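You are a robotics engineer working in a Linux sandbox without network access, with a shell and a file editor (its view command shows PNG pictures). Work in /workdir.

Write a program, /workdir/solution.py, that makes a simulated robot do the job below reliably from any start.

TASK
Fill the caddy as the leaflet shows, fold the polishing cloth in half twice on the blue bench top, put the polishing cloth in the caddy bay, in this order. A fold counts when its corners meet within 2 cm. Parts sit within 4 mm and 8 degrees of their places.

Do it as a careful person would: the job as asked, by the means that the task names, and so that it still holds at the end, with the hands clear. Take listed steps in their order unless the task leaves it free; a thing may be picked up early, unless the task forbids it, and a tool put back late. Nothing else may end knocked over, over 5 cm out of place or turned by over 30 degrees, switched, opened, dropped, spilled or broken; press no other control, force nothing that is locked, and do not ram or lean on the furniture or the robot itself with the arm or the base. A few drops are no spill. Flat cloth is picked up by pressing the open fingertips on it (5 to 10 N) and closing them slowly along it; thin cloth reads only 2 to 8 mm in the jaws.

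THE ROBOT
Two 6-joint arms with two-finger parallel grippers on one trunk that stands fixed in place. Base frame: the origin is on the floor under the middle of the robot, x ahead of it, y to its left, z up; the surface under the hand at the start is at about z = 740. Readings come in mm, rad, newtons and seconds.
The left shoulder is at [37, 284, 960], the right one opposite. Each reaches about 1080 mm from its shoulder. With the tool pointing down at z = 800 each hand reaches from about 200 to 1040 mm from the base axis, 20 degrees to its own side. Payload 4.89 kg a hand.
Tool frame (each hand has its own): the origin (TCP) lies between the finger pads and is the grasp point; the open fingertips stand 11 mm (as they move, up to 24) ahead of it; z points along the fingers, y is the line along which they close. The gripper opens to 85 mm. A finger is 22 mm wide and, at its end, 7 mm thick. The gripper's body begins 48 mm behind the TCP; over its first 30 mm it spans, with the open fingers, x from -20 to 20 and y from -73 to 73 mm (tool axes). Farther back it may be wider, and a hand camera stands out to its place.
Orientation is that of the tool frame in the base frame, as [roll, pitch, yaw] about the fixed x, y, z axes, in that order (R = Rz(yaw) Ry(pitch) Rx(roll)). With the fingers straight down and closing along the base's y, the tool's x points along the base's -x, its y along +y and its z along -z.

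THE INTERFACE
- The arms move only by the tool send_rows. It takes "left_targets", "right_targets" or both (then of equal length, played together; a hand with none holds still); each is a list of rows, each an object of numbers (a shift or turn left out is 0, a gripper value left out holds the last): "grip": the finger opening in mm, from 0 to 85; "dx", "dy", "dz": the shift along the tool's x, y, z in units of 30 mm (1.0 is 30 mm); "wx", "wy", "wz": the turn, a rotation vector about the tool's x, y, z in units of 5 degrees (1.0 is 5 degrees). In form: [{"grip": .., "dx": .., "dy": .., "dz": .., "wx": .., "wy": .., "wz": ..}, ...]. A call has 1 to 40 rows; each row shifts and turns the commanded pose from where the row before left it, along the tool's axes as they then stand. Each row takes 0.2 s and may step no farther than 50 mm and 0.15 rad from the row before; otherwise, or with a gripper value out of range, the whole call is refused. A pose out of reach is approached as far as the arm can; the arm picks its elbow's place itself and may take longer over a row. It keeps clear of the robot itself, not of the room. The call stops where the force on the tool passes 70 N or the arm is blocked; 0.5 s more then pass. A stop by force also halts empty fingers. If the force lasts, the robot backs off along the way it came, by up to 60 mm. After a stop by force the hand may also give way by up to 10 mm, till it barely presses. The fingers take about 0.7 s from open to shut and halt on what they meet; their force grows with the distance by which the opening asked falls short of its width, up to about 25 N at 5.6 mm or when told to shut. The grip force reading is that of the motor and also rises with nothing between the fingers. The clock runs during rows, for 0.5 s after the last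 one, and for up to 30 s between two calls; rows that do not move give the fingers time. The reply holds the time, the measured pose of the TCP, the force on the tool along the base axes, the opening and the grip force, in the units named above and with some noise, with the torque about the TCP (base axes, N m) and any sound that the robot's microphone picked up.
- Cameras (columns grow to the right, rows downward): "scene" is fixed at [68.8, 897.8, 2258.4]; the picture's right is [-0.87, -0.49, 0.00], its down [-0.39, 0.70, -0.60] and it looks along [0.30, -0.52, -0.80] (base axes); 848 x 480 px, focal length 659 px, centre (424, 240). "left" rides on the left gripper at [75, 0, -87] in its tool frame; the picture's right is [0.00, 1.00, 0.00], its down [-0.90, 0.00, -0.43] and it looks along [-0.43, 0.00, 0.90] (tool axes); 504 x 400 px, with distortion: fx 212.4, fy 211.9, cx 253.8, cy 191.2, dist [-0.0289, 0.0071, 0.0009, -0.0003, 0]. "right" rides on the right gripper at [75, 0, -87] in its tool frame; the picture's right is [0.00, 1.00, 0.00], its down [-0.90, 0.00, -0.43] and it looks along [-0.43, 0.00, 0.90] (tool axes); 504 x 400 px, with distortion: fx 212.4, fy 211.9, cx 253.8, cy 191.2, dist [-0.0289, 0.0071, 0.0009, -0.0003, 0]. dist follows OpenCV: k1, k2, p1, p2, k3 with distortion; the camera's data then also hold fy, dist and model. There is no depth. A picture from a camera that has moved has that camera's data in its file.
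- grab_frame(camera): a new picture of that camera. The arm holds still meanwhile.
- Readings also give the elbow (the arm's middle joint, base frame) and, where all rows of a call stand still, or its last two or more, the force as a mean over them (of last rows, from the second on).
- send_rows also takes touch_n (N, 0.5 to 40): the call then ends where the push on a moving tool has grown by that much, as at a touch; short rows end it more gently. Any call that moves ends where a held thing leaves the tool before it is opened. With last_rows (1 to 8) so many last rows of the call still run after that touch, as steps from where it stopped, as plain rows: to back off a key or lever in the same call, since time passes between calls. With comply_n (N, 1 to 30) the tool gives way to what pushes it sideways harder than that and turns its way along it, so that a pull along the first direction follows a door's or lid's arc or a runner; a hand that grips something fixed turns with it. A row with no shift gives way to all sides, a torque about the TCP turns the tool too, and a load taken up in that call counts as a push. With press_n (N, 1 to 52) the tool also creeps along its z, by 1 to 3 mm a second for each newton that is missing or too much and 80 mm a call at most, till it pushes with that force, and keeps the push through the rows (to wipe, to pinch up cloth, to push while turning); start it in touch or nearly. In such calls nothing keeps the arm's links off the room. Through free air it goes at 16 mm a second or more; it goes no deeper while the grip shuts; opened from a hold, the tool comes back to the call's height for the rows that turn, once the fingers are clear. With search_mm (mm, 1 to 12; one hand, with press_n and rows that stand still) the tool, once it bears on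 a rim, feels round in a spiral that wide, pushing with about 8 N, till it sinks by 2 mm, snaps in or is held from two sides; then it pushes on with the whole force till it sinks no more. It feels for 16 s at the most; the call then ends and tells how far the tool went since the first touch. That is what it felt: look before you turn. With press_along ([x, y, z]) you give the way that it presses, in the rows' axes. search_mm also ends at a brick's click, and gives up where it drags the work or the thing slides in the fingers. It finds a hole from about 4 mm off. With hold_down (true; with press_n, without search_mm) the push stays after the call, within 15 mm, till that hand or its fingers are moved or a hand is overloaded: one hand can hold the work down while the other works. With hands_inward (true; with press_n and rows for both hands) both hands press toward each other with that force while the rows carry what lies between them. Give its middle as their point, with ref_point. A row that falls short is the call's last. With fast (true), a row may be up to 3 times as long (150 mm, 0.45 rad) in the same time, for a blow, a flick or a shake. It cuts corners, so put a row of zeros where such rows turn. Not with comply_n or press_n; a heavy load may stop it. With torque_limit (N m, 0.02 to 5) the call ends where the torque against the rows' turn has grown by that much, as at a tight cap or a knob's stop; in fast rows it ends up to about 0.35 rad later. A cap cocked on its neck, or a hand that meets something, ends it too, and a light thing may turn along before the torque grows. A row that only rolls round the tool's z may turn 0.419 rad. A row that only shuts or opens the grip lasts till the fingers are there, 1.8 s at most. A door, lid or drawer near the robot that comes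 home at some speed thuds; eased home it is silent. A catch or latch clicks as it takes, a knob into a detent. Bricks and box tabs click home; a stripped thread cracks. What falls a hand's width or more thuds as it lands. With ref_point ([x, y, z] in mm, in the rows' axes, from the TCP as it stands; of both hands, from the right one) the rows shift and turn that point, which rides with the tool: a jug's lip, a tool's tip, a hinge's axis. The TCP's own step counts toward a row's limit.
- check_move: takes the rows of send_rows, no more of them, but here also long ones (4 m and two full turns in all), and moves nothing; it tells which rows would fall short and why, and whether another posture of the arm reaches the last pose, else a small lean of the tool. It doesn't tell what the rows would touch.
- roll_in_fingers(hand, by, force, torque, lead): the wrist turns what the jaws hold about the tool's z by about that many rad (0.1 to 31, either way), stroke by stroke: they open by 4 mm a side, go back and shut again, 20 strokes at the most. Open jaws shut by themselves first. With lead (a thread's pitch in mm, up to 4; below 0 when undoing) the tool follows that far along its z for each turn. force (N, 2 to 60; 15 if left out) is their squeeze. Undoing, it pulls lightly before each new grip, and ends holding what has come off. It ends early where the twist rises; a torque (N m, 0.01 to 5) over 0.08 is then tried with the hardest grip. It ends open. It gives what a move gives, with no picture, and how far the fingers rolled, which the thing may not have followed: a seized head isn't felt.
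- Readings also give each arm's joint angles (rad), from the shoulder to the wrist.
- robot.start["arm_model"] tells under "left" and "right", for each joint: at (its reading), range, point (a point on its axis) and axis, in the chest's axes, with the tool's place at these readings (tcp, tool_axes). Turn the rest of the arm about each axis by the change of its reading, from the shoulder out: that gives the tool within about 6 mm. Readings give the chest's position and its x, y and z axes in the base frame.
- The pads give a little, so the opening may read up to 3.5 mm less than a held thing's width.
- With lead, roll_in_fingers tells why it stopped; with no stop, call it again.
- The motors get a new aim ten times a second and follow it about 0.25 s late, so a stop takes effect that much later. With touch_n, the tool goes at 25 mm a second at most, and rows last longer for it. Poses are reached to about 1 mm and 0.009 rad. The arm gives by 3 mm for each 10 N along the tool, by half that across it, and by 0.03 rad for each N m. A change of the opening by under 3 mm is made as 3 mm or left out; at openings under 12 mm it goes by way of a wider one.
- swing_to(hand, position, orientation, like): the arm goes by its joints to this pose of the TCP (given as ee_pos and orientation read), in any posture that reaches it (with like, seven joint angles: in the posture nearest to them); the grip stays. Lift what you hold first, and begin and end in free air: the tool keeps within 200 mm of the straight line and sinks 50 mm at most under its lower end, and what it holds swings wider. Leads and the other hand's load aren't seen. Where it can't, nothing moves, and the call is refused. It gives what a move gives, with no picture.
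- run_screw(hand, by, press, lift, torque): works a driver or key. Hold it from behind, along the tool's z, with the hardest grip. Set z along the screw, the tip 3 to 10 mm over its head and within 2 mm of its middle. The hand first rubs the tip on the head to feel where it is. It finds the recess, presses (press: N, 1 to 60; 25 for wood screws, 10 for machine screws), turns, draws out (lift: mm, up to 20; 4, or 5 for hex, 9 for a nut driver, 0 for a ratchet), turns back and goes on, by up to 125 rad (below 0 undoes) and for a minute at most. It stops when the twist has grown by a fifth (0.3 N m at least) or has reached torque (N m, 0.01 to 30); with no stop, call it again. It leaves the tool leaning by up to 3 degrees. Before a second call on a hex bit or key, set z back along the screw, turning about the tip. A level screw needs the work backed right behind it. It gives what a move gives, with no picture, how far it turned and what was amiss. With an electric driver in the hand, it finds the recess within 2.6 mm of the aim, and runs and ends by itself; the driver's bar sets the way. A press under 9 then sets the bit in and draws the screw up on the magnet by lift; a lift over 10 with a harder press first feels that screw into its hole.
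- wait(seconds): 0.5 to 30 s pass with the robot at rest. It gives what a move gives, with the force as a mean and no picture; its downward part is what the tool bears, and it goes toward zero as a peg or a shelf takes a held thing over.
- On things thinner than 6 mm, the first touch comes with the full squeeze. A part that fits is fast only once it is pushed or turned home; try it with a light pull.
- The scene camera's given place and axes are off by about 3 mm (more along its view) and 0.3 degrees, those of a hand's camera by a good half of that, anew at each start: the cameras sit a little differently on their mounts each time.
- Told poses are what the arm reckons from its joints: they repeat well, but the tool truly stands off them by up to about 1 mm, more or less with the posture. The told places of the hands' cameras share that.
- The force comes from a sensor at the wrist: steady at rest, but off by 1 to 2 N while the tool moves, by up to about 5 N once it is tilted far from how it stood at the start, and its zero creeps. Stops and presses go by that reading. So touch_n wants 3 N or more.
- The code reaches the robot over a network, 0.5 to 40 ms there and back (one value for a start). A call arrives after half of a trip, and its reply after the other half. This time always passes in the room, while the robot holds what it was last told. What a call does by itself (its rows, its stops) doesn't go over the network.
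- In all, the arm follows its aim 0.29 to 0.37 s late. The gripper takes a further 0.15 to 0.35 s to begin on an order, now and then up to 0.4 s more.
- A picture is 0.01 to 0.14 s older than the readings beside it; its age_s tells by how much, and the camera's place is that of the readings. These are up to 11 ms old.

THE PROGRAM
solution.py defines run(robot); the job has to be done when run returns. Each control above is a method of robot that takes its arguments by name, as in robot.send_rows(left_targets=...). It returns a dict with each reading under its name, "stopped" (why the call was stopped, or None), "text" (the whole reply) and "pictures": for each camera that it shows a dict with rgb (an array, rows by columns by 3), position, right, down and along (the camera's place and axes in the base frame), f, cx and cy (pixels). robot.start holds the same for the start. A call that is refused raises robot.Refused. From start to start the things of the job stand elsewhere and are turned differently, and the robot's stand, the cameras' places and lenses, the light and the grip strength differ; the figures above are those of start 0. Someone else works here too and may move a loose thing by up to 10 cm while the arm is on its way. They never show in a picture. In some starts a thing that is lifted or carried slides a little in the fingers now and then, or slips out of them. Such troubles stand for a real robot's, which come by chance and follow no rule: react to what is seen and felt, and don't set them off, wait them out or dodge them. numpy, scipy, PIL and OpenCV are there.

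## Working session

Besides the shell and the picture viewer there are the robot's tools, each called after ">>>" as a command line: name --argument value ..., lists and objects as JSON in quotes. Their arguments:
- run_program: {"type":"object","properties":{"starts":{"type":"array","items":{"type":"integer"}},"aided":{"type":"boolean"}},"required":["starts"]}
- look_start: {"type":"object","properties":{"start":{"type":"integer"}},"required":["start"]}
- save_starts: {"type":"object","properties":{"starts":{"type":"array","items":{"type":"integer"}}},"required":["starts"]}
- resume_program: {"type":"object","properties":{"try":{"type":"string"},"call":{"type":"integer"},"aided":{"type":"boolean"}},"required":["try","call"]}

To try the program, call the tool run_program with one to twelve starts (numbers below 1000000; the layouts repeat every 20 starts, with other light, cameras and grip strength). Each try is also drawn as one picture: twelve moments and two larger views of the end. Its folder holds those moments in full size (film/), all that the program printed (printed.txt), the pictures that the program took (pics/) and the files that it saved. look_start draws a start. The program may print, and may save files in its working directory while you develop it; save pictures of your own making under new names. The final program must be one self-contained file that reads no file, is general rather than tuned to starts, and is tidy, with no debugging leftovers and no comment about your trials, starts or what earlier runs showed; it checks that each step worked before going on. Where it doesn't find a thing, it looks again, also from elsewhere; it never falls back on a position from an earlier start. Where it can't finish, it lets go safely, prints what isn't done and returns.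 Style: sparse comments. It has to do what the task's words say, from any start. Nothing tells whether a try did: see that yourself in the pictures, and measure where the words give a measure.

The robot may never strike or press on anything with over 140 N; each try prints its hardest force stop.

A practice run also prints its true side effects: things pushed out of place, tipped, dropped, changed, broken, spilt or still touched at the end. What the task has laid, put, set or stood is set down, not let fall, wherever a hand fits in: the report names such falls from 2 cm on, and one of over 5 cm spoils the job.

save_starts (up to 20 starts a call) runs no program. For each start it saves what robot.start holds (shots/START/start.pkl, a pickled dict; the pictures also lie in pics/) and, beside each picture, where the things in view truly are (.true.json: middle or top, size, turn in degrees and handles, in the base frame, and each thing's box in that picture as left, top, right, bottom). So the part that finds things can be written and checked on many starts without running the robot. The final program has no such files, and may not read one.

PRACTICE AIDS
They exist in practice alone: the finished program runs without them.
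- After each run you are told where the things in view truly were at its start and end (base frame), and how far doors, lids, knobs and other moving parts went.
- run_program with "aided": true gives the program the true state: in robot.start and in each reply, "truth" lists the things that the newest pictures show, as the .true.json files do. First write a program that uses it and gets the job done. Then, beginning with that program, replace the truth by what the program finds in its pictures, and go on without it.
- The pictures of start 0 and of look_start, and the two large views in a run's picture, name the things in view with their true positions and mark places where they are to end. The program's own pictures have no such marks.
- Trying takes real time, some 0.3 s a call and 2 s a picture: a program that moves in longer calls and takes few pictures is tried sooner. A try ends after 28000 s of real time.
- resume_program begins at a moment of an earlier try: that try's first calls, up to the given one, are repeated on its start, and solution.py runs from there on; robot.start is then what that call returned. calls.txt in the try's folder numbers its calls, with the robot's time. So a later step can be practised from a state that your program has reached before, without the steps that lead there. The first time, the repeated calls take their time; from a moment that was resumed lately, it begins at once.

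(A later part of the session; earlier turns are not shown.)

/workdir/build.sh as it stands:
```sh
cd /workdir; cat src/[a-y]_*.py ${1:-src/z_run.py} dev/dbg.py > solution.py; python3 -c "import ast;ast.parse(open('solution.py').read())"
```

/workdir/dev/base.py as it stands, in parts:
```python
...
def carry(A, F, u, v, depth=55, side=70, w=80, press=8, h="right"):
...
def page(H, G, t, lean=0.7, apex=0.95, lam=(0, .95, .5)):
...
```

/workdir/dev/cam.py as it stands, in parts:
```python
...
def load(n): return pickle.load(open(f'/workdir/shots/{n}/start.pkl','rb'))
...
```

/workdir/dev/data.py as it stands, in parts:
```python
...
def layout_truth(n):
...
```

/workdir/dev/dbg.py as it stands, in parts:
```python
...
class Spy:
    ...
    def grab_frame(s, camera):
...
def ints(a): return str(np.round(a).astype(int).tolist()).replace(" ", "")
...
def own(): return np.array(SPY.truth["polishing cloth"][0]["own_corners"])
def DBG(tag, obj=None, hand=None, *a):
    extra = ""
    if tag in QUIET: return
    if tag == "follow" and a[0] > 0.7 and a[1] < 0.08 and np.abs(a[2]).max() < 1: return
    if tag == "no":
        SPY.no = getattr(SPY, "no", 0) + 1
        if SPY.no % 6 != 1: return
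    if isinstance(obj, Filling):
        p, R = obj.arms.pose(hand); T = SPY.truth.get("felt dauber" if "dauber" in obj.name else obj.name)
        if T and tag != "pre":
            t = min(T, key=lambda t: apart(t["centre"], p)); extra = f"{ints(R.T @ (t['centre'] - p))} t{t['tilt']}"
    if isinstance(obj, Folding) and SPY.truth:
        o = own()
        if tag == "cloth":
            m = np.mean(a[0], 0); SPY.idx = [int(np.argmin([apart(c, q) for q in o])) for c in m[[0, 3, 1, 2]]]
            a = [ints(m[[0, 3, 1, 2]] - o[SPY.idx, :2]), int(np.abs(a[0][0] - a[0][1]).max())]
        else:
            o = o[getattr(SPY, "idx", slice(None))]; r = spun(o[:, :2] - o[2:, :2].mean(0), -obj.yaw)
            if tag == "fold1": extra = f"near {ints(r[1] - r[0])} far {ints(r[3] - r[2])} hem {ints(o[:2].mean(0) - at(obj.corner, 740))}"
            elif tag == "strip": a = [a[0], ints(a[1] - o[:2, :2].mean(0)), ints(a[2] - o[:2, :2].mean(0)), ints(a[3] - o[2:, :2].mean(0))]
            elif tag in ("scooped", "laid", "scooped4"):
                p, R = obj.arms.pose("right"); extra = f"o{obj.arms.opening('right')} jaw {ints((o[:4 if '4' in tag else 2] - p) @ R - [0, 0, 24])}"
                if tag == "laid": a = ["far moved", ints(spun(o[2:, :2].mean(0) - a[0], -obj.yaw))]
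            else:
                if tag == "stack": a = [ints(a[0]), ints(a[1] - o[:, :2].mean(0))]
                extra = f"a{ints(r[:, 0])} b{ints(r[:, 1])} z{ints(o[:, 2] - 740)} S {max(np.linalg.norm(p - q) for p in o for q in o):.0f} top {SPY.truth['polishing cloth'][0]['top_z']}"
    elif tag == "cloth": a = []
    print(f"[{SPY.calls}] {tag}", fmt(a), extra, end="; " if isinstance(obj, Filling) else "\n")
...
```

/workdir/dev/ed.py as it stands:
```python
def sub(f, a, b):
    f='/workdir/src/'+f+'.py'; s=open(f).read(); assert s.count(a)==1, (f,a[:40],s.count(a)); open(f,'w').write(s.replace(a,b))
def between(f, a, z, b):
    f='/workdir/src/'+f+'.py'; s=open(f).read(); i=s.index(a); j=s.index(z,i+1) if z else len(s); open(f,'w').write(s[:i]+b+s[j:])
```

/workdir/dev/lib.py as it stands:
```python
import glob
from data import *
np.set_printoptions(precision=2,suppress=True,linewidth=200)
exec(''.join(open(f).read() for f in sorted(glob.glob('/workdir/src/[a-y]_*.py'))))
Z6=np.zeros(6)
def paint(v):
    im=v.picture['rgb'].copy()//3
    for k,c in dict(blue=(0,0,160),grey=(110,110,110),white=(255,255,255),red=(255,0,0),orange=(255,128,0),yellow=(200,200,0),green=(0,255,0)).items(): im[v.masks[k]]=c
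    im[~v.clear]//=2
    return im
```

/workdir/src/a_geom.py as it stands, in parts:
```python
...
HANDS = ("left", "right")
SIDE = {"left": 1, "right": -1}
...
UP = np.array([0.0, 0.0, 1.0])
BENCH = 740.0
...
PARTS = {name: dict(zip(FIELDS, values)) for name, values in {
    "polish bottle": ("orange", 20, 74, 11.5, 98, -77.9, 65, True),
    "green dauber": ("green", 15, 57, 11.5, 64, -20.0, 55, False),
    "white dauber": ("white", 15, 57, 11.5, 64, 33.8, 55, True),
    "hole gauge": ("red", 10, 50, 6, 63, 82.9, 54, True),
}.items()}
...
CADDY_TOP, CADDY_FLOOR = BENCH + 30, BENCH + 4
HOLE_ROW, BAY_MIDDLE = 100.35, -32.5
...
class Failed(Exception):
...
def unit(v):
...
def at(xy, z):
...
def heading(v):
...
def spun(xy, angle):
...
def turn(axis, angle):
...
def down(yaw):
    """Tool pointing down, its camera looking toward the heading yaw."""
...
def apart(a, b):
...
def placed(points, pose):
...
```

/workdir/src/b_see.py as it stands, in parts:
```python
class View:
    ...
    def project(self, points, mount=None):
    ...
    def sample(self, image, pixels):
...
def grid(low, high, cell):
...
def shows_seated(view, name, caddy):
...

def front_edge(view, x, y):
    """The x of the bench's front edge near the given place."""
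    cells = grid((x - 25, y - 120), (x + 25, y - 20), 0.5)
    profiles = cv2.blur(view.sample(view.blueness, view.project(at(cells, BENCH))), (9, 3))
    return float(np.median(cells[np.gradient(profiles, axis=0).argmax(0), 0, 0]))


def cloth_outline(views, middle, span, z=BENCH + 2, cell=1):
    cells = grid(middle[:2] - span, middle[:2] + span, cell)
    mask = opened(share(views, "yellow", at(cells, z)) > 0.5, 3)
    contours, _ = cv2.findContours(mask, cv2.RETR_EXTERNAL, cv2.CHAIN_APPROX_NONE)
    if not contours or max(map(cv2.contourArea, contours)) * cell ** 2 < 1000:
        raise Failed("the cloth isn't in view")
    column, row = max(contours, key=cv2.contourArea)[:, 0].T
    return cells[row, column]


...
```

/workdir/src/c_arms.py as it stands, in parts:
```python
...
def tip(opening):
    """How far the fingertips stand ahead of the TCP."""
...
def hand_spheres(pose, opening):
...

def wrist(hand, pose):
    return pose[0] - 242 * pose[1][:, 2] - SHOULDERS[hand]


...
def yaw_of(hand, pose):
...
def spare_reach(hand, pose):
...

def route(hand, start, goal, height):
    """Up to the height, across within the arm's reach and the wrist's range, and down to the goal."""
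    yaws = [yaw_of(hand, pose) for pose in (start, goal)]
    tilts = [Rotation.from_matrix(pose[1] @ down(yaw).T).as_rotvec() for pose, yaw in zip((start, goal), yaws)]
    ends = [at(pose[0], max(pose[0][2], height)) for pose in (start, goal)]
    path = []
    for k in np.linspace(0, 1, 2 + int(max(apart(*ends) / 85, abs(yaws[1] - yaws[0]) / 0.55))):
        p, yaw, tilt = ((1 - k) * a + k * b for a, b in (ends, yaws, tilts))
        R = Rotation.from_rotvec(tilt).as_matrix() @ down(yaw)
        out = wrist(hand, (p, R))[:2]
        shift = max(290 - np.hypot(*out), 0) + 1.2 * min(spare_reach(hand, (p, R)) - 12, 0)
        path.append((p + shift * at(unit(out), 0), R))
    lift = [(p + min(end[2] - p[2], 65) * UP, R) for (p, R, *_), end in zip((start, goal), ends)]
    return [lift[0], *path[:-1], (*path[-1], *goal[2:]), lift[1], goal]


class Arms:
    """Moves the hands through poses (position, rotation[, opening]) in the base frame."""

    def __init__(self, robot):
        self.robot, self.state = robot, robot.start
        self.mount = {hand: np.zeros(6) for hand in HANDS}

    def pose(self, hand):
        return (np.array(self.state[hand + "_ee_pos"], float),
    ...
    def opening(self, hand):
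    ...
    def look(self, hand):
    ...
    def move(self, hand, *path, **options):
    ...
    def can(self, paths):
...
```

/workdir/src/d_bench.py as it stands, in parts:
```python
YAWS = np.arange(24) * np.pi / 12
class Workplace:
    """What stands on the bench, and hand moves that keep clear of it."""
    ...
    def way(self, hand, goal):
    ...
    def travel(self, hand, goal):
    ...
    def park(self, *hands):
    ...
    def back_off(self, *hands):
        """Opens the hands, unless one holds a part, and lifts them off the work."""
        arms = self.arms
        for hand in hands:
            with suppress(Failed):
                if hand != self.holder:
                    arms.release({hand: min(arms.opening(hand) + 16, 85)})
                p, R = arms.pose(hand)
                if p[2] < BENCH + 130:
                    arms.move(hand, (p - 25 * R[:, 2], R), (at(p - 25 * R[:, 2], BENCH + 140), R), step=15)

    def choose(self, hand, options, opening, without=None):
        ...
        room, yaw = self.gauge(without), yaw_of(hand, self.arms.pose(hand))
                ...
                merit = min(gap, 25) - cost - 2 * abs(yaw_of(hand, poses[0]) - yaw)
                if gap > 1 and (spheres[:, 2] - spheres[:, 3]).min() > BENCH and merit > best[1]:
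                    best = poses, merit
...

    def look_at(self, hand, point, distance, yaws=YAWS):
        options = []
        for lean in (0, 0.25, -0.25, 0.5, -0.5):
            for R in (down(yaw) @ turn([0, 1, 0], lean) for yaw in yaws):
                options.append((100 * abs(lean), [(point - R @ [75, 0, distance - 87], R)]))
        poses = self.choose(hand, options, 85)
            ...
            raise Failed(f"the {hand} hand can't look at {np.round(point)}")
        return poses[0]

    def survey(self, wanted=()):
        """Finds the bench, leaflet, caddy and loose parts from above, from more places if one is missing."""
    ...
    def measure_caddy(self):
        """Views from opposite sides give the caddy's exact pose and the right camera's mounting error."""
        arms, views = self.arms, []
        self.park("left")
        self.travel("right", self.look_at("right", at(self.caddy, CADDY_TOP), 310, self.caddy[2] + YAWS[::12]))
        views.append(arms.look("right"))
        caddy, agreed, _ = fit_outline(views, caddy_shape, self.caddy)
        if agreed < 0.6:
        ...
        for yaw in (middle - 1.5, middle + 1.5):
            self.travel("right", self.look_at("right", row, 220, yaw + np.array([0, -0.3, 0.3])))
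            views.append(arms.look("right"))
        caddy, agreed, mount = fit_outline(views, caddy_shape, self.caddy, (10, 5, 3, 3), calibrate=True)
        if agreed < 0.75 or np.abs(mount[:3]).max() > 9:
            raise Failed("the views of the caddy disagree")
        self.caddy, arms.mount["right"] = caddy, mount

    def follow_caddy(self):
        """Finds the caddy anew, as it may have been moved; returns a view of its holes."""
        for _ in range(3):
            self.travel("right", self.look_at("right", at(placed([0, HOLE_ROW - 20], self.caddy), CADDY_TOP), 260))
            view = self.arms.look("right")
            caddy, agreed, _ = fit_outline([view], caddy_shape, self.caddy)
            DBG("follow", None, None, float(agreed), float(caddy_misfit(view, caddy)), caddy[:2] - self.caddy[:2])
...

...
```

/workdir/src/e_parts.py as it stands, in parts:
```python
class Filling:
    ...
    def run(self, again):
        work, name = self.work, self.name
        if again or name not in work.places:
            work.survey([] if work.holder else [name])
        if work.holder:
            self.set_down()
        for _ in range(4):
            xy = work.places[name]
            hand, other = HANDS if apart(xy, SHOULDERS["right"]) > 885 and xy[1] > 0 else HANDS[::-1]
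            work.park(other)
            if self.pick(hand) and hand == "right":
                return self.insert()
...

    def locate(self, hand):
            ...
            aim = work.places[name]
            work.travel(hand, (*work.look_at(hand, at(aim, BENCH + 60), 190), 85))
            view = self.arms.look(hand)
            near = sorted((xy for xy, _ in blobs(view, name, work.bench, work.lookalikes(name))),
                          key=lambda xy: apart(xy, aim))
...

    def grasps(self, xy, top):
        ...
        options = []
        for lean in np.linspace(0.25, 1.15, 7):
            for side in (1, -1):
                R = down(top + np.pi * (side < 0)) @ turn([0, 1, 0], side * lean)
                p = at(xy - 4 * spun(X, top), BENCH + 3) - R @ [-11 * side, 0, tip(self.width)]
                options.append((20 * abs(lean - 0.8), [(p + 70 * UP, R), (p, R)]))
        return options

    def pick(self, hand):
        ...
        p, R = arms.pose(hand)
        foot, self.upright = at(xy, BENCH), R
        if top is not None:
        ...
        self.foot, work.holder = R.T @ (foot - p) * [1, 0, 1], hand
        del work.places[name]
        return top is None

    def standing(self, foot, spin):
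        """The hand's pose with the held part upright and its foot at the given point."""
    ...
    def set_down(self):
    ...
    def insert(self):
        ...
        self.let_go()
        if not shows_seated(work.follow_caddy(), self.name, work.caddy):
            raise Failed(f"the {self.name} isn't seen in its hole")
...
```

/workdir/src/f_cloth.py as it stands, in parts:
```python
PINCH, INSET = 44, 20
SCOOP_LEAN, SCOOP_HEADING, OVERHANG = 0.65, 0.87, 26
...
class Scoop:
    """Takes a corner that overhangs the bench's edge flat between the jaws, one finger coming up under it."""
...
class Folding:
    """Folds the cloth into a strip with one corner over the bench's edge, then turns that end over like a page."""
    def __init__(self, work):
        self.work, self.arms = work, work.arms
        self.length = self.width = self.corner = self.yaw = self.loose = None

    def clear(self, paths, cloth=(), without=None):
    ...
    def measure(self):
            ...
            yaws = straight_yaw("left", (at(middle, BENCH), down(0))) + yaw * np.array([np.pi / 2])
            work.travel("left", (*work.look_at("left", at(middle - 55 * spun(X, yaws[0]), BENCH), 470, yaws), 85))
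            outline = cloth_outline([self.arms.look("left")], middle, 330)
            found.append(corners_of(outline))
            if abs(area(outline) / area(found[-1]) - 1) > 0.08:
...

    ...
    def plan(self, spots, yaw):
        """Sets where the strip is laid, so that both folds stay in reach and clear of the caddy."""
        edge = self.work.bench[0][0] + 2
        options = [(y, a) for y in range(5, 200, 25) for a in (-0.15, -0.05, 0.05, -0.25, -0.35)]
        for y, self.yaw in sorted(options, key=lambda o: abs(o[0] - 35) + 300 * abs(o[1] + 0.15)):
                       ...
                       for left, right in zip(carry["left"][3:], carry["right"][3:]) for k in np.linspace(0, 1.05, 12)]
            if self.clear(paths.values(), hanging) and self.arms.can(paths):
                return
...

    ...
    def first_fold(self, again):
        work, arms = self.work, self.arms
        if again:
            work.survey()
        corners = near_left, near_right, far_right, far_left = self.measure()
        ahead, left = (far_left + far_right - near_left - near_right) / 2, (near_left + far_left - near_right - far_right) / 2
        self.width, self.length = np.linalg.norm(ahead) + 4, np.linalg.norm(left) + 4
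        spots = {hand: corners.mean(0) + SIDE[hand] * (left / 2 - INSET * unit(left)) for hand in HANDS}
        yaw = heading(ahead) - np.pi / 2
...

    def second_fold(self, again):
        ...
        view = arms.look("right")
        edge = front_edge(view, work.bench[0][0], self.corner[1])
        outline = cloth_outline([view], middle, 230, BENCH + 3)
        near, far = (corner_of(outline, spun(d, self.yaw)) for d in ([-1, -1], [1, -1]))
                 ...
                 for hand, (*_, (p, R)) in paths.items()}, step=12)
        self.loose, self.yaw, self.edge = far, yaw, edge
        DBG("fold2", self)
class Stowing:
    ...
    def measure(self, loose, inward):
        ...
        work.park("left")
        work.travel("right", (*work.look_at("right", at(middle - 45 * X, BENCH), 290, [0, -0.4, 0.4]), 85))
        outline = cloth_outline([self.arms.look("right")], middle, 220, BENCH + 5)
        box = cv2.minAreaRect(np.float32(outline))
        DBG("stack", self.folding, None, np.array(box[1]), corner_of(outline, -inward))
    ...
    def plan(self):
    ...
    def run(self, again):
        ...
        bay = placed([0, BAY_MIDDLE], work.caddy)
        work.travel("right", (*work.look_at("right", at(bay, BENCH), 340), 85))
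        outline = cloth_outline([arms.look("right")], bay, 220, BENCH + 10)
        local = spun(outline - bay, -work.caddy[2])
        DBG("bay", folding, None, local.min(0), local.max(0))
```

View /workdir/v/s.png

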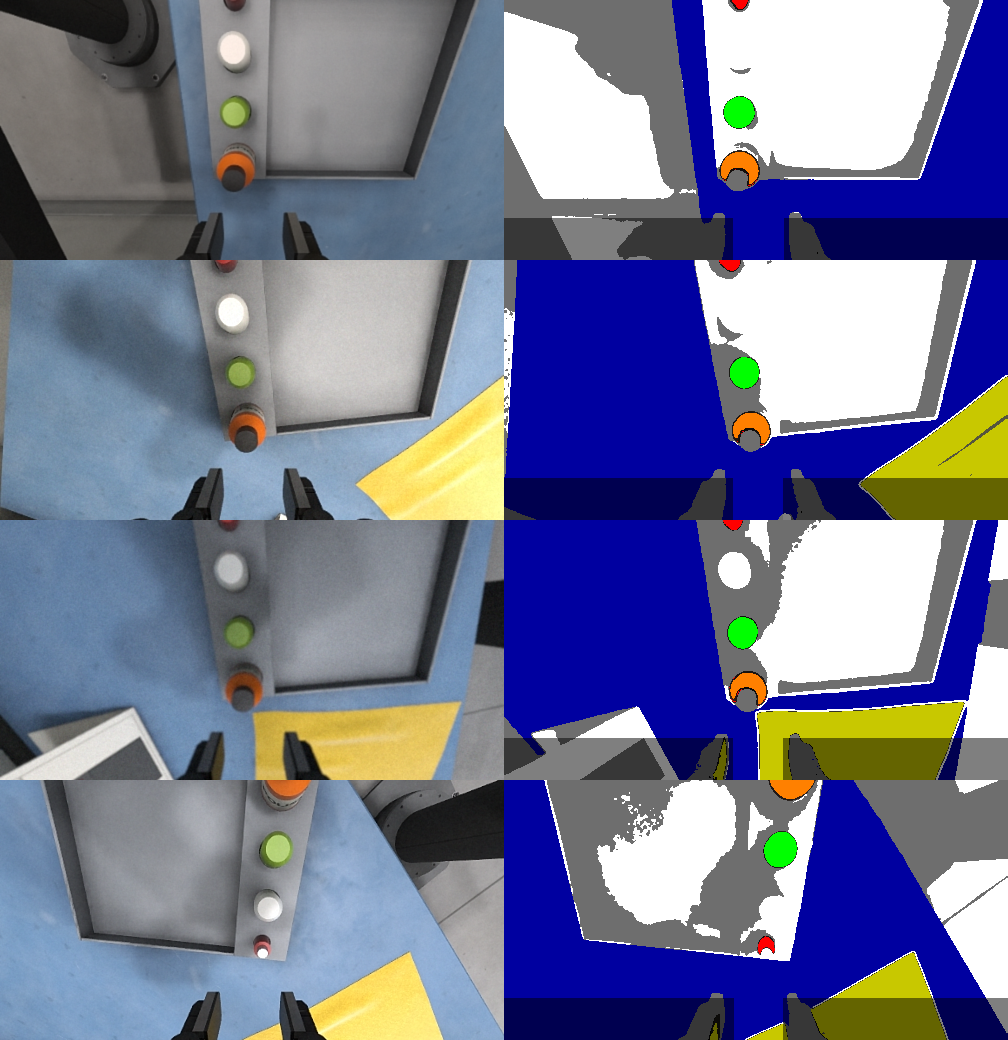

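```bash
cd /workdir; python3 - <<'EOF'
exec(open('dev/ed.py').read())
between('c_arms','def route(','class Arms','''def within_reach(hand, p, R):
    out = wrist(hand, (p, R))[:2]
    shift = max(290 - np.hypot(*out), 0) + 1.2 * min(spare_reach(hand, (p, R)) - 8, 0)
    return p + shift * at(unit(out), 0), R


def route(hand, start, goal, height):
    """Up to the height, across within the arm's reach and the wrist's range, and down to the goal."""
    yaws = [yaw_of(hand, pose) for pose in (start, goal)]
    tilts = [Rotation.from_matrix(pose[1] @ down(yaw).T).as_rotvec() for pose, yaw in zip((start, goal), yaws)]
    ends = [at(pose[0], max(pose[0][2], height)) for pose in (start, goal)]
    path = []
    for k in np.linspace(0, 1, 2 + int(max(apart(*ends) / 85, abs(yaws[1] - yaws[0]) / 0.55))):
        p, yaw, tilt = ((1 - k) * a + k * b for a, b in (ends, yaws, tilts))
        path.append(within_reach(hand, p, Rotation.from_rotvec(tilt).as_matrix() @ down(yaw)))
    lift = [within_reach(hand, p + min(end[2] - p[2], 65) * UP, R) for (p, R, *_), end in zip((start, goal), ends)]
    return [lift[0], *path[:-1], (*path[-1], *goal[2:]), lift[1], goal]


''')
sub('d_bench','''arms.move(hand, (p - 25 * R[:, 2], R), (at(p - 25 * R[:, 2], BENCH + 140), R), step=15)''',
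'''p = p - 25 * R[:, 2]
                    arms.move(hand, *(within_reach(hand, q, R) for q in (p, at(p, BENCH + 140))), step=15)''')
sub('d_bench','''    def look_at(self, hand, point, distance, yaws=YAWS):
''','''    def look_at(self, hand, point, distance, yaws=YAWS, ahead=0):
        """A view from above the point, which lies that far ahead of the camera."""
''')
sub('d_bench','R @ [75, 0, distance - 87]','R @ [75 - ahead, 0, distance - 87]')
sub('d_bench','''        return poses[0]

    def survey''','''        self.travel(hand, poses[0] if hand == self.holder else (*poses[0], 85))
        return self.arms.look(hand)

    def survey''')
sub('d_bench','''        arms, views = self.arms, []
        self.park("left")
        self.travel("right", self.look_at("right", at(self.caddy, CADDY_TOP), 310, self.caddy[2] + YAWS[::12]))
        views.append(arms.look("right"))
''','''        self.park("left")
        views = [self.look_at("right", at(self.caddy, CADDY_TOP), 310, self.caddy[2] + YAWS[::12])]
''')
sub('d_bench','''            self.travel("right", self.look_at("right", row, 220, yaw + np.array([0, -0.3, 0.3])))
            views.append(arms.look("right"))
''','''            views.append(self.look_at("right", row, 220, yaw + np.array([0, -0.3, 0.3])))
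''')
sub('d_bench','self.caddy, arms.mount["right"] = caddy, mount','self.caddy, self.arms.mount["right"] = caddy, mount')
sub('d_bench','''            self.travel("right", self.look_at("right", at(placed([0, HOLE_ROW - 20], self.caddy), CADDY_TOP), 260))
            view = self.arms.look("right")
''','''            view = self.look_at("right", at(placed([0, HOLE_ROW - 20], self.caddy), CADDY_TOP), 270, ahead=55)
''')
sub('e_parts','''            work.travel(hand, (*work.look_at(hand, at(aim, BENCH + 60), 190), 85))
            view = self.arms.look(hand)
''','''            view = work.look_at(hand, at(aim, BENCH + 60), 190)
''')
sub('e_parts','''        if again or name not in work.places:
            work.survey([] if work.holder else [name])
        if work.holder:
            self.set_down()
''','''        if work.holder:
            self.set_down()
        if again and self.is_seated():
            return
        if again or name not in work.places:
            work.survey([name])
''')
between('e_parts','        if not shows_seated(work.follow_caddy()',None,'''        if not self.is_seated():
            raise Failed(f"the {self.name} isn't seen in its hole")

    def is_seated(self):
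        self.work.park("left")
        if shows_seated(self.work.follow_caddy(), self.name, self.work.caddy):
            self.work.places.pop(self.name, None)
            self.work.seated.append(self.name)
        return self.name in self.work.seated


''')
sub('e_parts','''        for lean in np.linspace(0.25, 1.15, 7):
            for side in (1, -1):
''','''        for side, least in ((1, LEAST1), (-1, LEAST2)):
            for lean in np.arange(least, 1.2, 0.15):
''')
sub('f_cloth','''            work.travel("left", (*work.look_at("left", at(middle - 55 * spun(X, yaws[0]), BENCH), 470, yaws), 85))
            outline = cloth_outline([self.arms.look("left")], middle, 330)
''','''            outline = cloth_outline([work.look_at("left", at(middle, BENCH), 470, yaws, 55)], middle, 330)
''')
sub('f_cloth','''        work.travel("right", (*work.look_at("right", at(middle - 45 * X, BENCH), 290, [0, -0.4, 0.4]), 85))
        outline = cloth_outline([self.arms.look("right")], middle, 220, BENCH + 5)
''','''        view = work.look_at("right", at(middle, BENCH), 290, [0, -0.4, 0.4], 45)
        outline = cloth_outline([view], middle, 220, BENCH + 5)
''')
sub('f_cloth','''        work.travel("right", (*work.look_at("right", at(bay, BENCH), 340), 85))
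        outline = cloth_outline([arms.look("right")], bay, 220, BENCH + 10)
''','''        outline = cloth_outline([work.look_at("right", at(bay, BENCH), 340, ahead=55)], bay, 220, BENCH + 10)
''')
sub('f_cloth','''        edge = self.work.bench[0][0] + 2
''','''        edge = self.edge
''')
sub('f_cloth','''        edge = front_edge(view, work.bench[0][0], self.corner[1])
''','''        edge = self.edge
''')
sub('f_cloth','''        if again:
            work.survey()
        corners =''','''        if again:
            work.survey()
        work.park("left")
        near = np.array([work.bench[0][0], 20])
        self.edge = front_edge(work.look_at("right", at(near + 120 * X, BENCH), 280, -YAWS[4:8], 70), near)
        corners =''')
sub('f_cloth','self.loose, self.yaw, self.edge = far, yaw, edge','self.loose, self.yaw = far, yaw')
sub('f_cloth','self.corner = self.yaw = self.loose = None','self.edge = self.corner = self.yaw = self.loose = None')
sub('f_cloth','''            if self.clear(paths.values(), hanging) and self.arms.can(paths):''','''            spare = min(spare_reach("right", pose) for pose in carry["right"] + lay["right"] + leave + page["right"])
            if spare > 6 and self.clear(paths.values(), hanging) and self.arms.can(paths):''')
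between('b_see','def front_edge','def cloth_outline','''def front_edge(view, near):
    """The x of the bench's front edge near the given place."""
    cells = grid(near - [25, 80], near + [25, 80], 0.5)
    profiles = cv2.blur(view.sample(view.blueness, view.project(at(cells, BENCH))), (9, 3))
    return float(np.median(cells[np.gradient(profiles, axis=0).argmax(0), 0, 0]))


''')
EOF
cd dev; cat > t6.py <<'EOF'
from lib import *
for name in PARTS:
  part=PARTS[name]; w=2*part['radius']
  for side in (1,-1):
    out=[]
    for lean in np.arange(0.1,1.2,0.15):
        R = down(0 + np.pi * (side < 0)) @ turn([0, 1, 0], side * lean)
        p = at(-4*X, BENCH + 3) - R @ [-11 * side, 0, tip(w)]
        up = turn(at(Y, 0), -np.pi / 2) @ R; foot=R.T@(at(-part['height']/2*X,BENCH+part['radius'])-p)
        s0=hand_spheres((p,R),w+28); s=hand_spheres((at([0,0],BENCH)-up@foot,up),w+16)
        out.append(f"{lean:.2f}:{(s0[:,2]-s0[:,3]).min()-BENCH:.0f}/{(s[:,2]-s[:,3]).min()-BENCH:.0f}")
    print(name,side,*out)
class FakeRobot:
    start=load(0)
for n in range(20):
    T=layout_truth(n); w=Workplace(FakeRobot); w.caddy=np.array(T['caddy']); w.seated=list(PARTS)
    w.leaflet=np.array([T['xe']+485,T['by'],0]); w.arms.can=lambda p: True
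    f=Folding(w); f.edge=T['xe']; c=T['cloth'][:,:2]; nl,nr,fr,fl=c
    ahead,left=(fl+fr-nl-nr)/2,(nl+fl-nr-fr)/2; f.width=f.length=320
    spots = {hand: c.mean(0) + SIDE[hand] * (left / 2 - INSET * unit(left)) for hand in HANDS}
    try: f.plan(spots,heading(ahead)-np.pi/2); print(n,f.corner,f.yaw,end='; ')
    except Failed as e: print(n,e)
EOF
python3 t6.py
```

```text
polish bottle 1 0.10:9/-58 0.25:9/-38 0.40:9/-16 0.55:9/6 0.70:9/29 0.85:8/34 1.00:7/37 1.15:6/40
polish bottle -1 0.10:9/-13 0.25:9/9 0.40:9/27 0.55:9/29 0.70:9/31 0.85:7/34 1.00:-14/37 1.15:-35/40
green dauber 1 0.10:7/-75 0.25:7/-55 0.40:8/-33 0.55:8/-10 0.70:7/13 0.85:7/16 1.00:7/19 1.15:6/22
green dauber -1 0.10:7/-30 0.25:7/-7 0.40:8/10 0.55:8/12 0.70:7/14 0.85:7/16 1.00:-13/19 1.15:-35/22
white dauber 1 0.10:7/-75 0.25:7/-55 0.40:8/-33 0.55:8/-10 0.70:7/13 0.85:7/16 1.00:7/19 1.15:6/22
white dauber -1 0.10:7/-30 0.25:7/-7 0.40:8/10 0.55:8/12 0.70:7/14 0.85:7/16 1.00:-13/19 1.15:-35/22
hole gauge 1 0.10:6/-76 0.25:6/-55 0.40:7/-33 0.55:7/-10 0.70:7/13 0.85:6/16 1.00:6/18 1.15:5/21
hole gauge -1 0.10:6/-31 0.25:6/-8 0.40:7/9 0.55:7/11 0.70:7/13 0.85:6/16 1.00:-13/18 1.15:-34/21
0 [394.  30.] -0.15; 1 [394.  30.] -0.15; 2 [444.   5.] -0.25; 3 [394.  30.] -0.15; 4 [294.  30.] -0.15; 5 [294.  30.] -0.15; 6 [244.  30.] -0.15; 7 [394.  55.] -0.15; 8 [294.  30.] -0.15; 9 [294.  30.] -0.15; 10 [344.  30.] -0.15; 11 [294.  30.] -0.15; 12 [244.  55.] -0.15; 13 [344.  30.] -0.15; 14 [294.  30.] -0.15; 15 [344.  30.] -0.15; 16 [294.  30.] -0.15; 17 [244.  30.] -0.15; 18 [294.  30.] -0.15; 19 [344.  80.] -0.15; 
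```

```bash
cd /workdir; python3 - <<'EOF'
exec(open('dev/ed.py').read())
between('e_parts','        for side, least in','        return options','''        for side, least in ((1, 0.65), (-1, 0.35)):
            for lean in np.arange(0.1, 1.2, 0.15):
                R = down(top + np.pi * (side < 0)) @ turn([0, 1, 0], side * lean)
                p = at(xy - 4 * spun(X, top), BENCH + 3) - R @ [-11 * side, 0, tip(self.width)]
                options.append((20 * abs(lean - 0.8) + 25 * (lean < least), [(p + 70 * UP, R), (p, R)]))
''')
between('e_parts','        foot, self.upright = at(xy, BENCH), R','        del work.places','''        feet = [(at(xy, BENCH), R)]
        if top is not None:
            foot = at(xy - self.part["height"] / 2 * spun(X, top), BENCH + self.part["radius"])
            feet.insert(0, (foot, turn(at(spun(Y, top), 0), -np.pi / 2) @ R))
        # Taken too steeply to be stood up, a lying part is first laid where there is more room.
        for foot, self.upright in feet:
            self.foot = R.T @ (foot - p) * [1, 0, 1]
            if lowest(hand_spheres(self.standing(at(xy, BENCH), 0), self.width + 16)) > BENCH + 2:
                break
        work.holder = hand
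''')
sub('c_arms','def wrist(','''def lowest(spheres):
    return (spheres[:, 2] - spheres[:, 3]).min()


def wrist(''')
sub('d_bench','(spheres[:, 2] - spheres[:, 3]).min() > BENCH','lowest(spheres) > BENCH')
s=open('dev/dbg.py').read()
s=s.replace('''    if tag == "no":''','''    if tag == "set" or (tag == "in" and a[0] < 15): return
    if tag == "no":''').replace('a[0] > 0.7 and a[1] < 0.08 and np.abs(a[2]).max() < 1','a[0] > 0.7 and a[1] < 0.1 and np.abs(a[2]).max() < 6')
open('dev/dbg.py','w').write(s)
EOF
sh build.sh; echo ok
```

```text
ok
```

>>> run_program --starts '[22,26,41,20,32,39]' --aided true

```text
start 22: the program ran to its end; ended at 528 s after 209 calls; force stops 0; side effects: none; picture: runs/031_start22/film.png
truly, at the start (base frame, mm): grey caddy middle [754.0, -399.0, 755.0], turned 88.0 degrees; polish bottle middle [827.0, -137.0, 789.0], turned 21.0 degrees; felt dauber middle [794.0, 312.0, 772.0], turned 8.0 degrees; felt dauber middle [867.0, 311.0, 772.0], turned 19.0 degrees; hole gauge middle [715.0, -220.0, 771.0], turned -30.0 degrees; polishing cloth middle [750.0, 79.0, 741.0], its own corners [[620.0, 263.0, 741.0], [569.0, -51.0, 741.0], [879.0, -99.0, 741.0], [931.0, 209.0, 742.0]], 99% lying open; blue bench top top [820.0, 50.0, 740.0], turned 90.0 degrees; caddy bay top [786.0, -400.0, 744.0], turned -92.0 degrees
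truly, at the end (base frame, mm): grey caddy middle [757.0, -395.0, 755.0], turned 85.0 degrees; polish bottle middle [651.0, -465.0, 793.0], turned 114.0 degrees; felt dauber middle [656.0, -406.0, 776.0], turned 63.0 degrees; felt dauber middle [661.0, -352.0, 776.0], turned 104.0 degrees; hole gauge middle [665.0, -305.0, 775.0], turned -39.0 degrees; polishing cloth middle [792.0, -399.0, 748.0], its own corners [[724.0, -320.0, 748.0], [730.0, -310.0, 747.0], [731.0, -314.0, 745.0], [728.0, -334.0, 752.0]], 27% lying open; blue bench top top [820.0, 50.0, 740.0], turned 90.0 degrees; caddy bay top [789.0, -398.0, 744.0], turned -95.0 degrees
trouble: left the tool @20 r[819,-155,925]
[41] in 23.80 -0.10 [1,0,16] t0; trouble: left the tool @64 r[640,-324,924]
[95] in 24.30 0.00 [0,0,23] t0; [121] in 24.20 0.00 [1,0,23] t0; [145] cloth [[0,0],[-1,-1],[2,1],[-3,0]] 4 
[157] pinch [2.3, 2.3] 
[161] fold1 [446.   5.] -0.25 near [1,4] far [0,5] hem [-3,-4,-8]
[163] strip 472.00 [-4,-6] [-2,-6] [0,-1] 
[172] scooped 45 o2.3 jaw [[-1,0,-30],[-2,1,-14]]
[178] laid far moved [2,-4] o2.3 jaw [[3,1,-31],[-4,1,-13]]
[180] fold2  a[6,-1,0,0] b[9,24,-2,2] z[4,8,3,1] S 27 top 762.0
[183] stack [162,160] [3,-9] a[6,-1,0,0] b[9,24,-2,2] z[4,8,3,1] S 27 top 762.0
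[184] stow plan 0.79 0.50 45.00 1 
[192] stack [161,160] [-7,-6] a[6,17,-2,2] b[-3,10,-1,1] z[0,7,-9,-10] S 27 top 762.0
[199] scooped4 36 o4.1 jaw [[2,-1,-30],[7,-1,-17],[-11,0,-29],[-9,1,-20]]
[208] bay [-86.1 -87. ] [80.5 82.2] a[-4,3,-1,1] b[-9,-22,2,-2] z[8,12,7,5] S 25 top 765.0

start 26: the program ran to its end; ended at 370 s after 152 calls; force stops 0; side effects: none; picture: runs/031_start26/film.png
truly, at the start (base frame, mm): grey caddy middle [447.0, -310.0, 755.0], turned -89.0 degrees; polish bottle middle [712.0, -260.0, 789.0], turned 13.0 degrees; felt dauber middle [549.0, 336.0, 772.0], turned 166.0 degrees; felt dauber middle [613.0, 240.0, 772.0], turned -86.0 degrees; hole gauge middle [621.0, -276.0, 771.0], turned -91.0 degrees; polishing cloth middle [553.0, 57.0, 741.0], its own corners [[442.0, 253.0, 741.0], [360.0, -55.0, 741.0], [664.0, -133.0, 741.0], [746.0, 168.0, 742.0]], 99% lying open; blue bench top top [620.0, 0.0, 740.0], turned 90.0 degrees; caddy bay top [414.0, -311.0, 744.0], turned 91.0 degrees; leaflet middle [851.0, 86.0, 873.0], turned -89.0 degrees
truly, at the end (base frame, mm): grey caddy middle [447.0, -307.0, 755.0], turned -90.0 degrees; polish bottle middle [547.0, -229.0, 793.0], turned 43.0 degrees; felt dauber middle [549.0, -286.0, 776.0], turned 78.0 degrees; felt dauber middle [547.0, -340.0, 776.0], turned -86.0 degrees; hole gauge middle [547.0, -390.0, 775.0], turned 179.0 degrees; polishing cloth middle [413.0, -310.0, 747.0], its own corners [[489.0, -382.0, 748.0], [483.0, -390.0, 747.0], [478.0, -384.0, 745.0], [483.0, -382.0, 752.0]], 27% lying open; blue bench top top [620.0, 0.0, 740.0], turned 90.0 degrees; caddy bay top [415.0, -307.0, 744.0], turned 90.0 degrees
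[23] follow 0.89 0.11 [ 0.1 -0.1] 
[51] in 23.60 -0.10 [0,0,23] t0; [88] cloth [[0,-3],[-2,-1],[3,2],[-3,1]] 7 
[100] pinch [2.5, 2.5] 
[104] fold1 [244.  30.] -0.15 near [2,3] far [-1,5] hem [-1,-4,-14]
[106] strip 270.00 [6,-7] [-4,-6] [-1,-1] 
[115] scooped 45 o2.5 jaw [[1,0,-36],[-1,1,-24]]
[121] laid far moved [4,0] o2.8 jaw [[4,0,-35],[-3,1,-24]]
[123] fold2  a[5,-1,1,-1] b[1,9,-2,2] z[4,8,3,1] S 13 top 759.0
[126] stack [161,160] [2,-5] a[5,-1,1,-1] b[1,9,-2,2] z[4,8,3,1] S 13 top 759.0
[127] stow plan 0.79 0.50 70.00 1 
[135] stack [156,160] [-2,-5] a[0,1,-2,2] b[-4,5,-1,1] z[-3,3,-9,-10] S 14 top 755.0
[142] scooped4 32 o4.0 jaw [[-4,0,-29],[-8,-1,-24],[-10,1,-26],[-5,1,-12]]
[151] bay [-82.2 -91.2] [82.2 77.2] a[8,2,3,-3] b[6,5,-3,3] z[8,12,7,5] S 12 top 761.0

start 41: the program ran to its end; ended at 381 s after 150 calls; force stops 0; side effects: none; picture: runs/031_start41/film.png
truly, at the start (base frame, mm): grey caddy middle [595.0, -242.0, 755.0], turned 90.0 degrees; polish bottle middle [866.0, -219.0, 789.0], turned -121.0 degrees; felt dauber middle [648.0, 289.0, 772.0], turned 149.0 degrees; felt dauber middle [473.0, 336.0, 772.0], turned -162.0 degrees; hole gauge middle [878.0, -306.0, 771.0], turned -102.0 degrees; polishing cloth middle [689.0, 65.0, 741.0], its own corners [[569.0, 255.0, 741.0], [502.0, -56.0, 741.0], [809.0, -120.0, 741.0], [877.0, 185.0, 742.0]], 99% lying open; blue bench top top [770.0, 0.0, 740.0], turned 90.0 degrees; caddy bay top [627.0, -242.0, 744.0], turned -90.0 degrees
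truly, at the end (base frame, mm): grey caddy middle [590.0, -243.0, 755.0], turned 89.0 degrees; polish bottle middle [488.0, -319.0, 793.0], turned -106.0 degrees; felt dauber middle [488.0, -260.0, 776.0], turned 74.0 degrees; felt dauber middle [490.0, -206.0, 776.0], turned -164.0 degrees; hole gauge middle [491.0, -158.0, 775.0], turned -103.0 degrees; polishing cloth middle [614.0, -245.0, 748.0], its own corners [[554.0, -158.0, 748.0], [555.0, -155.0, 747.0], [556.0, -163.0, 745.0], [557.0, -165.0, 753.0]], 27% lying open; blue bench top top [770.0, 0.0, 740.0], turned 90.0 degrees; caddy bay top [622.0, -244.0, 744.0], turned -91.0 degrees
[48] in 23.70 -0.10 [-1,0,23] t0; [85] cloth [[1,-1],[0,1],[2,1],[-1,0]] 4 
[98] pinch [2.3, 3.1] 
[102] fold1 [394.  30.] -0.15 near [1,5] far [0,3] hem [-1,-4,-12]
[104] strip 420.00 [5,-5] [-5,-4] [-1,-1] 
[113] scooped 47 o2.9 jaw [[1,0,-36],[-1,1,-22]]
[119] laid far moved [0,-3] o2.9 jaw [[5,0,-36],[-3,1,-22]]
[121] fold2  a[2,-2,0,0] b[2,14,-1,1] z[5,8,3,1] S 17 top 761.0
[124] stack [163,159] [0,-4] a[2,-2,0,0] b[2,14,-1,1] z[5,8,3,1] S 17 top 761.0
[125] stow plan 0.79 0.50 70.00 1 
[133] stack [155,158] [-2,0] a[-1,4,-2,2] b[-2,7,0,0] z[-9,1,-14,-16] S 18 top 758.0
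[140] scooped4 28 o4.4 jaw [[-8,0,-28],[-5,-1,-24],[-12,2,-25],[-6,1,-14]]
[149] bay [-95.8 -82.7] [85.2 98.4] a[-2,2,-1,1] b[1,-6,4,-4] z[8,13,7,5] S 12 top 760.0

start 20: the program ran to its end; ended at 369 s after 159 calls; force stops 0; side effects: none; picture: runs/031_start20/film.png
truly, at the start (base frame, mm): grey caddy middle [621.0, -315.0, 755.0], turned -143.0 degrees; polish bottle middle [828.0, -213.0, 789.0], turned -179.0 degrees; felt dauber middle [581.0, 395.0, 772.0], turned 178.0 degrees; felt dauber middle [684.0, 240.0, 772.0], turned -124.0 degrees; hole gauge middle [882.0, -277.0, 771.0], turned 75.0 degrees; polishing cloth middle [644.0, 53.0, 741.0], its own corners [[527.0, 245.0, 741.0], [455.0, -65.0, 741.0], [761.0, -134.0, 741.0], [834.0, 170.0, 742.0]], 99% lying open; blue bench top top [770.0, 0.0, 740.0], turned 90.0 degrees; caddy bay top [601.0, -289.0, 744.0], turned 37.0 degrees
truly, at the end (base frame, mm): grey caddy middle [621.0, -315.0, 755.0], turned -143.0 degrees; polish bottle middle [743.0, -346.0, 793.0], turned 159.0 degrees; felt dauber middle [698.0, -381.0, 776.0], turned -145.0 degrees; felt dauber middle [654.0, -415.0, 776.0], turned -86.0 degrees; hole gauge middle [615.0, -445.0, 775.0], turned 4.0 degrees; polishing cloth middle [603.0, -287.0, 747.0], its own corners [[588.0, -387.0, 748.0], [581.0, -393.0, 747.0], [586.0, -390.0, 745.0], [585.0, -383.0, 751.0]], 27% lying open; blue bench top top [770.0, 0.0, 740.0], turned 90.0 degrees; caddy bay top [601.0, -289.0, 744.0], turned 37.0 degrees
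[96] cloth [[-3,0],[-2,0],[0,-1],[-2,-1]] 4 
[108] pinch [2.4, 2.4] 
[112] fold1 [395.  30.] -0.15 near [1,4] far [0,6] hem [-1,-2,-10]
[114] strip 421.00 [4,-6] [-6,-4] [-1,0] 
[123] scooped 49 o2.4 jaw [[-2,-1,-29],[-1,0,-22]]
[129] laid far moved [3,-3] o2.7 jaw [[0,-1,-29],[-4,1,-21]]
[131] fold2  a[-2,-5,0,0] b[7,15,-3,3] z[4,7,3,1] S 19 top 760.0
[134] stack [164,159] [0,-5] a[-2,-5,0,0] b[7,15,-3,3] z[4,7,3,1] S 19 top 760.0
[134] no False 
[135] stow plan 0.79 0.50 70.00 -1 
[143] stack [157,160] [-5,0] a[4,5,-3,3] b[3,9,0,0] z[-1,2,-12,-12] S 18 top 756.0
[150] scooped4 39 o4.4 jaw [[2,1,-28],[4,1,-27],[9,0,-30],[2,-2,-22]]
[158] bay [-91.2 -81.5] [78.  85.4] a[4,0,-2,2] b[5,9,-2,2] z[8,11,7,5] S 11 top 761.0

start 32: the program ran to its end; ended at 395 s after 178 calls; force stops 0; side effects: none; picture: runs/031_start32/film.png
truly, at the start (base frame, mm): grey caddy middle [505.0, -254.0, 755.0], turned -19.0 degrees; polish bottle middle [760.0, -222.0, 789.0], turned 37.0 degrees; felt dauber middle [748.0, 405.0, 772.0], turned 113.0 degrees; felt dauber middle [432.0, 440.0, 772.0], turned 121.0 degrees; hole gauge middle [693.0, -194.0, 771.0], turned 157.0 degrees; polishing cloth middle [508.0, 136.0, 741.0], its own corners [[351.0, 297.0, 741.0], [351.0, -21.0, 741.0], [665.0, -19.0, 741.0], [666.0, 293.0, 742.0]], 97% lying open; blue bench top top [620.0, 50.0, 740.0], turned 90.0 degrees; caddy bay top [494.0, -285.0, 744.0], turned 161.0 degrees; leaflet middle [859.0, 50.0, 873.0], turned -90.0 degrees
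truly, at the end (base frame, mm): grey caddy middle [505.0, -254.0, 755.0], turned -19.0 degrees; polish bottle middle [465.0, -134.0, 793.0], turned 93.0 degrees; felt dauber middle [519.0, -153.0, 776.0], turned 148.0 degrees; felt dauber middle [571.0, -170.0, 776.0], turned 104.0 degrees; hole gauge middle [617.0, -186.0, 775.0], turned 152.0 degrees; polishing cloth middle [492.0, -279.0, 747.0], its own corners [[591.0, -244.0, 748.0], [596.0, -249.0, 747.0], [589.0, -248.0, 745.0], [587.0, -252.0, 751.0]], 27% lying open; blue bench top top [620.0, 50.0, 740.0], turned 90.0 degrees; caddy bay top [494.0, -285.0, 744.0], turned 161.0 degrees
trouble: left the tool @34 l[716,126,924]
[114] cloth [[1,-1],[-1,-1],[1,1],[-3,0]] 4 
[126] pinch [2.3, 2.9] 
[130] fold1 [243.5  55. ] -0.15 near [1,6] far [-1,3] hem [0,-6,-12]
[132] strip 269.50 [5,-5] [-4,-4] [-1,1] 
[141] scooped 44 o2.9 jaw [[5,0,-36],[1,1,-25]]
[147] laid far moved [5,-5] o2.9 jaw [[7,0,-36],[-1,1,-24]]
[149] fold2  a[2,-4,0,0] b[2,14,-2,2] z[4,7,3,1] S 17 top 760.0
[152] stack [162,158] [-1,-3] a[2,-4,0,0] b[2,14,-2,2] z[4,7,3,1] S 17 top 760.0
[153] stow plan 0.79 0.50 95.00 1 
[161] stack [156,159] [-2,-1] a[-1,0,-2,2] b[-1,8,0,0] z[-9,-5,-15,-16] S 14 top 755.0
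[168] scooped4 33 o4.4 jaw [[-9,0,-29],[-13,-1,-25],[-13,2,-27],[-6,2,-17]]
[177] bay [-97.3 -86.2] [82.8 94.2] a[-2,-5,4,-4] b[4,-4,0,0] z[8,11,7,5] S 10 top 760.0

start 39: the program ran to its end; ended at 405 s after 162 calls; force stops 0; side effects: none; picture: runs/031_start39/film.png
truly, at the start (base frame, mm): grey caddy middle [564.0, -167.0, 755.0], turned -99.0 degrees; polish bottle middle [844.0, -149.0, 789.0], turned -124.0 degrees; felt dauber middle [785.0, 316.0, 772.0], turned -121.0 degrees; felt dauber middle [568.0, 418.0, 772.0], turned 7.0 degrees; hole gauge middle [760.0, -97.0, 771.0], turned -125.0 degrees; polishing cloth middle [566.0, 143.0, 741.0], its own corners [[446.0, 333.0, 741.0], [379.0, 22.0, 741.0], [686.0, -42.0, 741.0], [754.0, 263.0, 742.0]], 99% lying open; blue bench top top [720.0, 100.0, 740.0], turned 90.0 degrees; caddy bay top [532.0, -162.0, 744.0], turned 81.0 degrees; leaflet middle [953.0, 109.0, 873.0], turned -91.0 degrees
truly, at the end (base frame, mm): grey caddy middle [570.0, -160.0, 755.0], turned -99.0 degrees; polish bottle middle [683.0, -99.0, 793.0], turned -133.0 degrees; felt dauber middle [673.0, -156.0, 776.0], turned -41.0 degrees; felt dauber middle [664.0, -209.0, 776.0], turned 89.0 degrees; hole gauge middle [656.0, -259.0, 775.0], turned -45.0 degrees; polishing cloth middle [542.0, -156.0, 747.0], its own corners [[600.0, -245.0, 748.0], [599.0, -247.0, 747.0], [596.0, -240.0, 745.0], [594.0, -234.0, 752.0]], 27% lying open; blue bench top top [720.0, 100.0, 740.0], turned 90.0 degrees; caddy bay top [538.0, -155.0, 744.0], turned 81.0 degrees
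[48] in 24.20 0.20 [1,1,23] t0; [74] in 23.90 -0.10 [1,0,22] t0;   ! call 88 stopped in row 10 (right hand): it sank and bears again, or is held from two sides; the commanded pose is now the measur []
[88] in 25.70 0.00 [2,1,22] t1; [99] cloth [[1,-2],[-1,-1],[2,0],[-2,-1]] 2 
[111] pinch [2.3, 2.3] 
[115] fold1 [345.5 105. ] -0.15 near [1,6] far [-2,4] hem [-2,-3,-10]
[117] strip 371.50 [6,-6] [-2,-5] [1,-2] 
[126] scooped 42 o2.3 jaw [[4,0,-30],[-2,1,-11]]
[132] laid far moved [1,-3] o2.3 jaw [[8,0,-31],[-4,0,-11]]
[134] fold2  a[4,-3,0,0] b[2,19,-2,2] z[4,8,3,1] S 22 top 762.0
[137] stack [161,159] [2,-6] a[4,-3,0,0] b[2,19,-2,2] z[4,8,3,1] S 22 top 762.0
[137] no False 
[138] stow plan 0.79 0.50 145.00 -1 
[146] stack [157,159] [-5,-4] a[1,11,-2,2] b[-3,8,-1,1] z[-6,4,-10,-11] S 22 top 761.0
[153] scooped4 36 o4.6 jaw [[5,0,-33],[0,1,-23],[10,-2,-30],[7,-2,-18]]
[161] bay [-87.7 -80.8] [80.7 87.5] a[3,-5,2,-2] b[-1,9,-3,3] z[8,12,7,5] S 15 top 761.0
```

```bash
cd /workdir
cat > dev/r_setup.py <<'EOF'

def setup(robot):
    work = Workplace(robot); f = Folding(work); robot.grab_frame("scene"); T = robot.truth
    c = T["grey caddy"][0]; b = T["blue bench top"][0]["top"]
    work.caddy = np.r_[c["centre"][:2], np.radians(c["yaw"])]; work.seated = list(PARTS)
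    f.edge = b[0] - 350; work.bench = np.array([[f.edge, b[1] - 650], [f.edge + 700, b[1] + 650]]); work.leaflet = np.array([f.edge + 485, b[1], 0])
    o = own(); SPY.idx = [0, 3, 1, 2]; f.length = f.width = 322
    f.corner, f.yaw = o[0, :2], heading(o[1] - o[0])
    return work, f
EOF
cat > dev/r_scoop.py <<'EOF'
def traced(self, work):
    arms = work.arms
    def show(tag):
        arms.look("left"); p, R = arms.pose("right"); o = own()[[0, 3]]; w = arms.opening("right")
        q = spun(o[:, :2] - (self.hold - self.depth * spun(X, SCOOP_HEADING)), -SCOOP_HEADING)
        print(tag, w, ints(np.c_[q, o[:, 2] - 740]), ints((o - p) @ R - [0, w / 2, tip(w)]))
    arms.move("right", *work.way("right", self.approach[0]), self.approach[1], step=30); show("app")
    arms.move("right", *self.under, step=10); show("under")
    for pose in self.rise: arms.move("right", pose, step=10); show("rise")
    for pose in self.shut:
        arms.move("right", pose, pose, step=20); show("shut")
    return False
def run(robot):
    work, f = setup(robot); Scoop.run = traced
    with suppress(Failed): f.second_fold(False)
EOF
cat dev/r_setup.py dev/r_scoop.py > /tmp/alt.py; sh build.sh /tmp/alt.py
```

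```text
(no output)
```

>>> resume_program --try "031_start39" --call 116 --aided true

```text
start 39: the program ran to its end; ended at 315 s after 20 calls; force stops 0; side effects: pk cloth is still touched; picture: runs/032_start39/film.png
truly, at the start (base frame, mm): grey caddy middle [564.0, -167.0, 755.0], turned -99.0 degrees; polish bottle middle [844.0, -149.0, 789.0], turned -124.0 degrees; felt dauber middle [785.0, 316.0, 772.0], turned -121.0 degrees; felt dauber middle [568.0, 418.0, 772.0], turned 7.0 degrees; hole gauge middle [760.0, -97.0, 771.0], turned -125.0 degrees; polishing cloth middle [566.0, 143.0, 741.0], its own corners [[446.0, 333.0, 741.0], [379.0, 22.0, 741.0], [686.0, -42.0, 741.0], [754.0, 263.0, 742.0]], 99% lying open; blue bench top top [720.0, 100.0, 740.0], turned 90.0 degrees; caddy bay top [532.0, -162.0, 744.0], turned 81.0 degrees; leaflet middle [953.0, 109.0, 873.0], turned -91.0 degrees
truly, at the end (base frame, mm): grey caddy middle [570.0, -160.0, 755.0], turned -99.0 degrees; polish bottle middle [683.0, -99.0, 793.0], turned -133.0 degrees; felt dauber middle [673.0, -156.0, 776.0], turned -41.0 degrees; felt dauber middle [664.0, -209.0, 776.0], turned 89.0 degrees; hole gauge middle [656.0, -259.0, 775.0], turned -45.0 degrees; polishing cloth middle [513.0, 150.0, 743.0], its own corners [[363.0, 124.0, 764.0], [654.0, 47.0, 743.0], [654.0, 51.0, 741.0], [362.0, 128.0, 760.0]], 48% lying open; blue bench top top [720.0, 100.0, 740.0], turned 90.0 degrees; caddy bay top [538.0, -155.0, 744.0], turned 81.0 degrees
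[3] strip 370.00 [3,-6] [-6,-4] [1,0] 
app 85.1 [[4,-3,-8],[10,-1,-11]] [[4,12,44],[2,10,50]]
under 85.1 [[4,-3,-8],[10,-1,-11]] [[3,1,-42],[0,-2,-36]]
rise 84.0 [[9,-1,18],[14,2,11]] [[-1,-1,-38],[-4,-1,-29]]
rise 85.1 [[19,-1,36],[23,2,29]] [[2,-2,-28],[-2,-1,-20]]
shut 60.0 [[43,-2,36],[38,2,24]] [[3,-20,-18],[-1,-9,-11]]
shut 35.3 [[56,-2,34],[47,1,23]] [[2,-26,-13],[-1,-12,-9]]
shut 18.2 [[53,-2,26],[44,0,22]] [[2,-17,-9],[0,-7,-12]]
shut 2.7 [[36,-2,24],[39,1,20]] [[3,-1,-18],[-1,-1,-14]]
```

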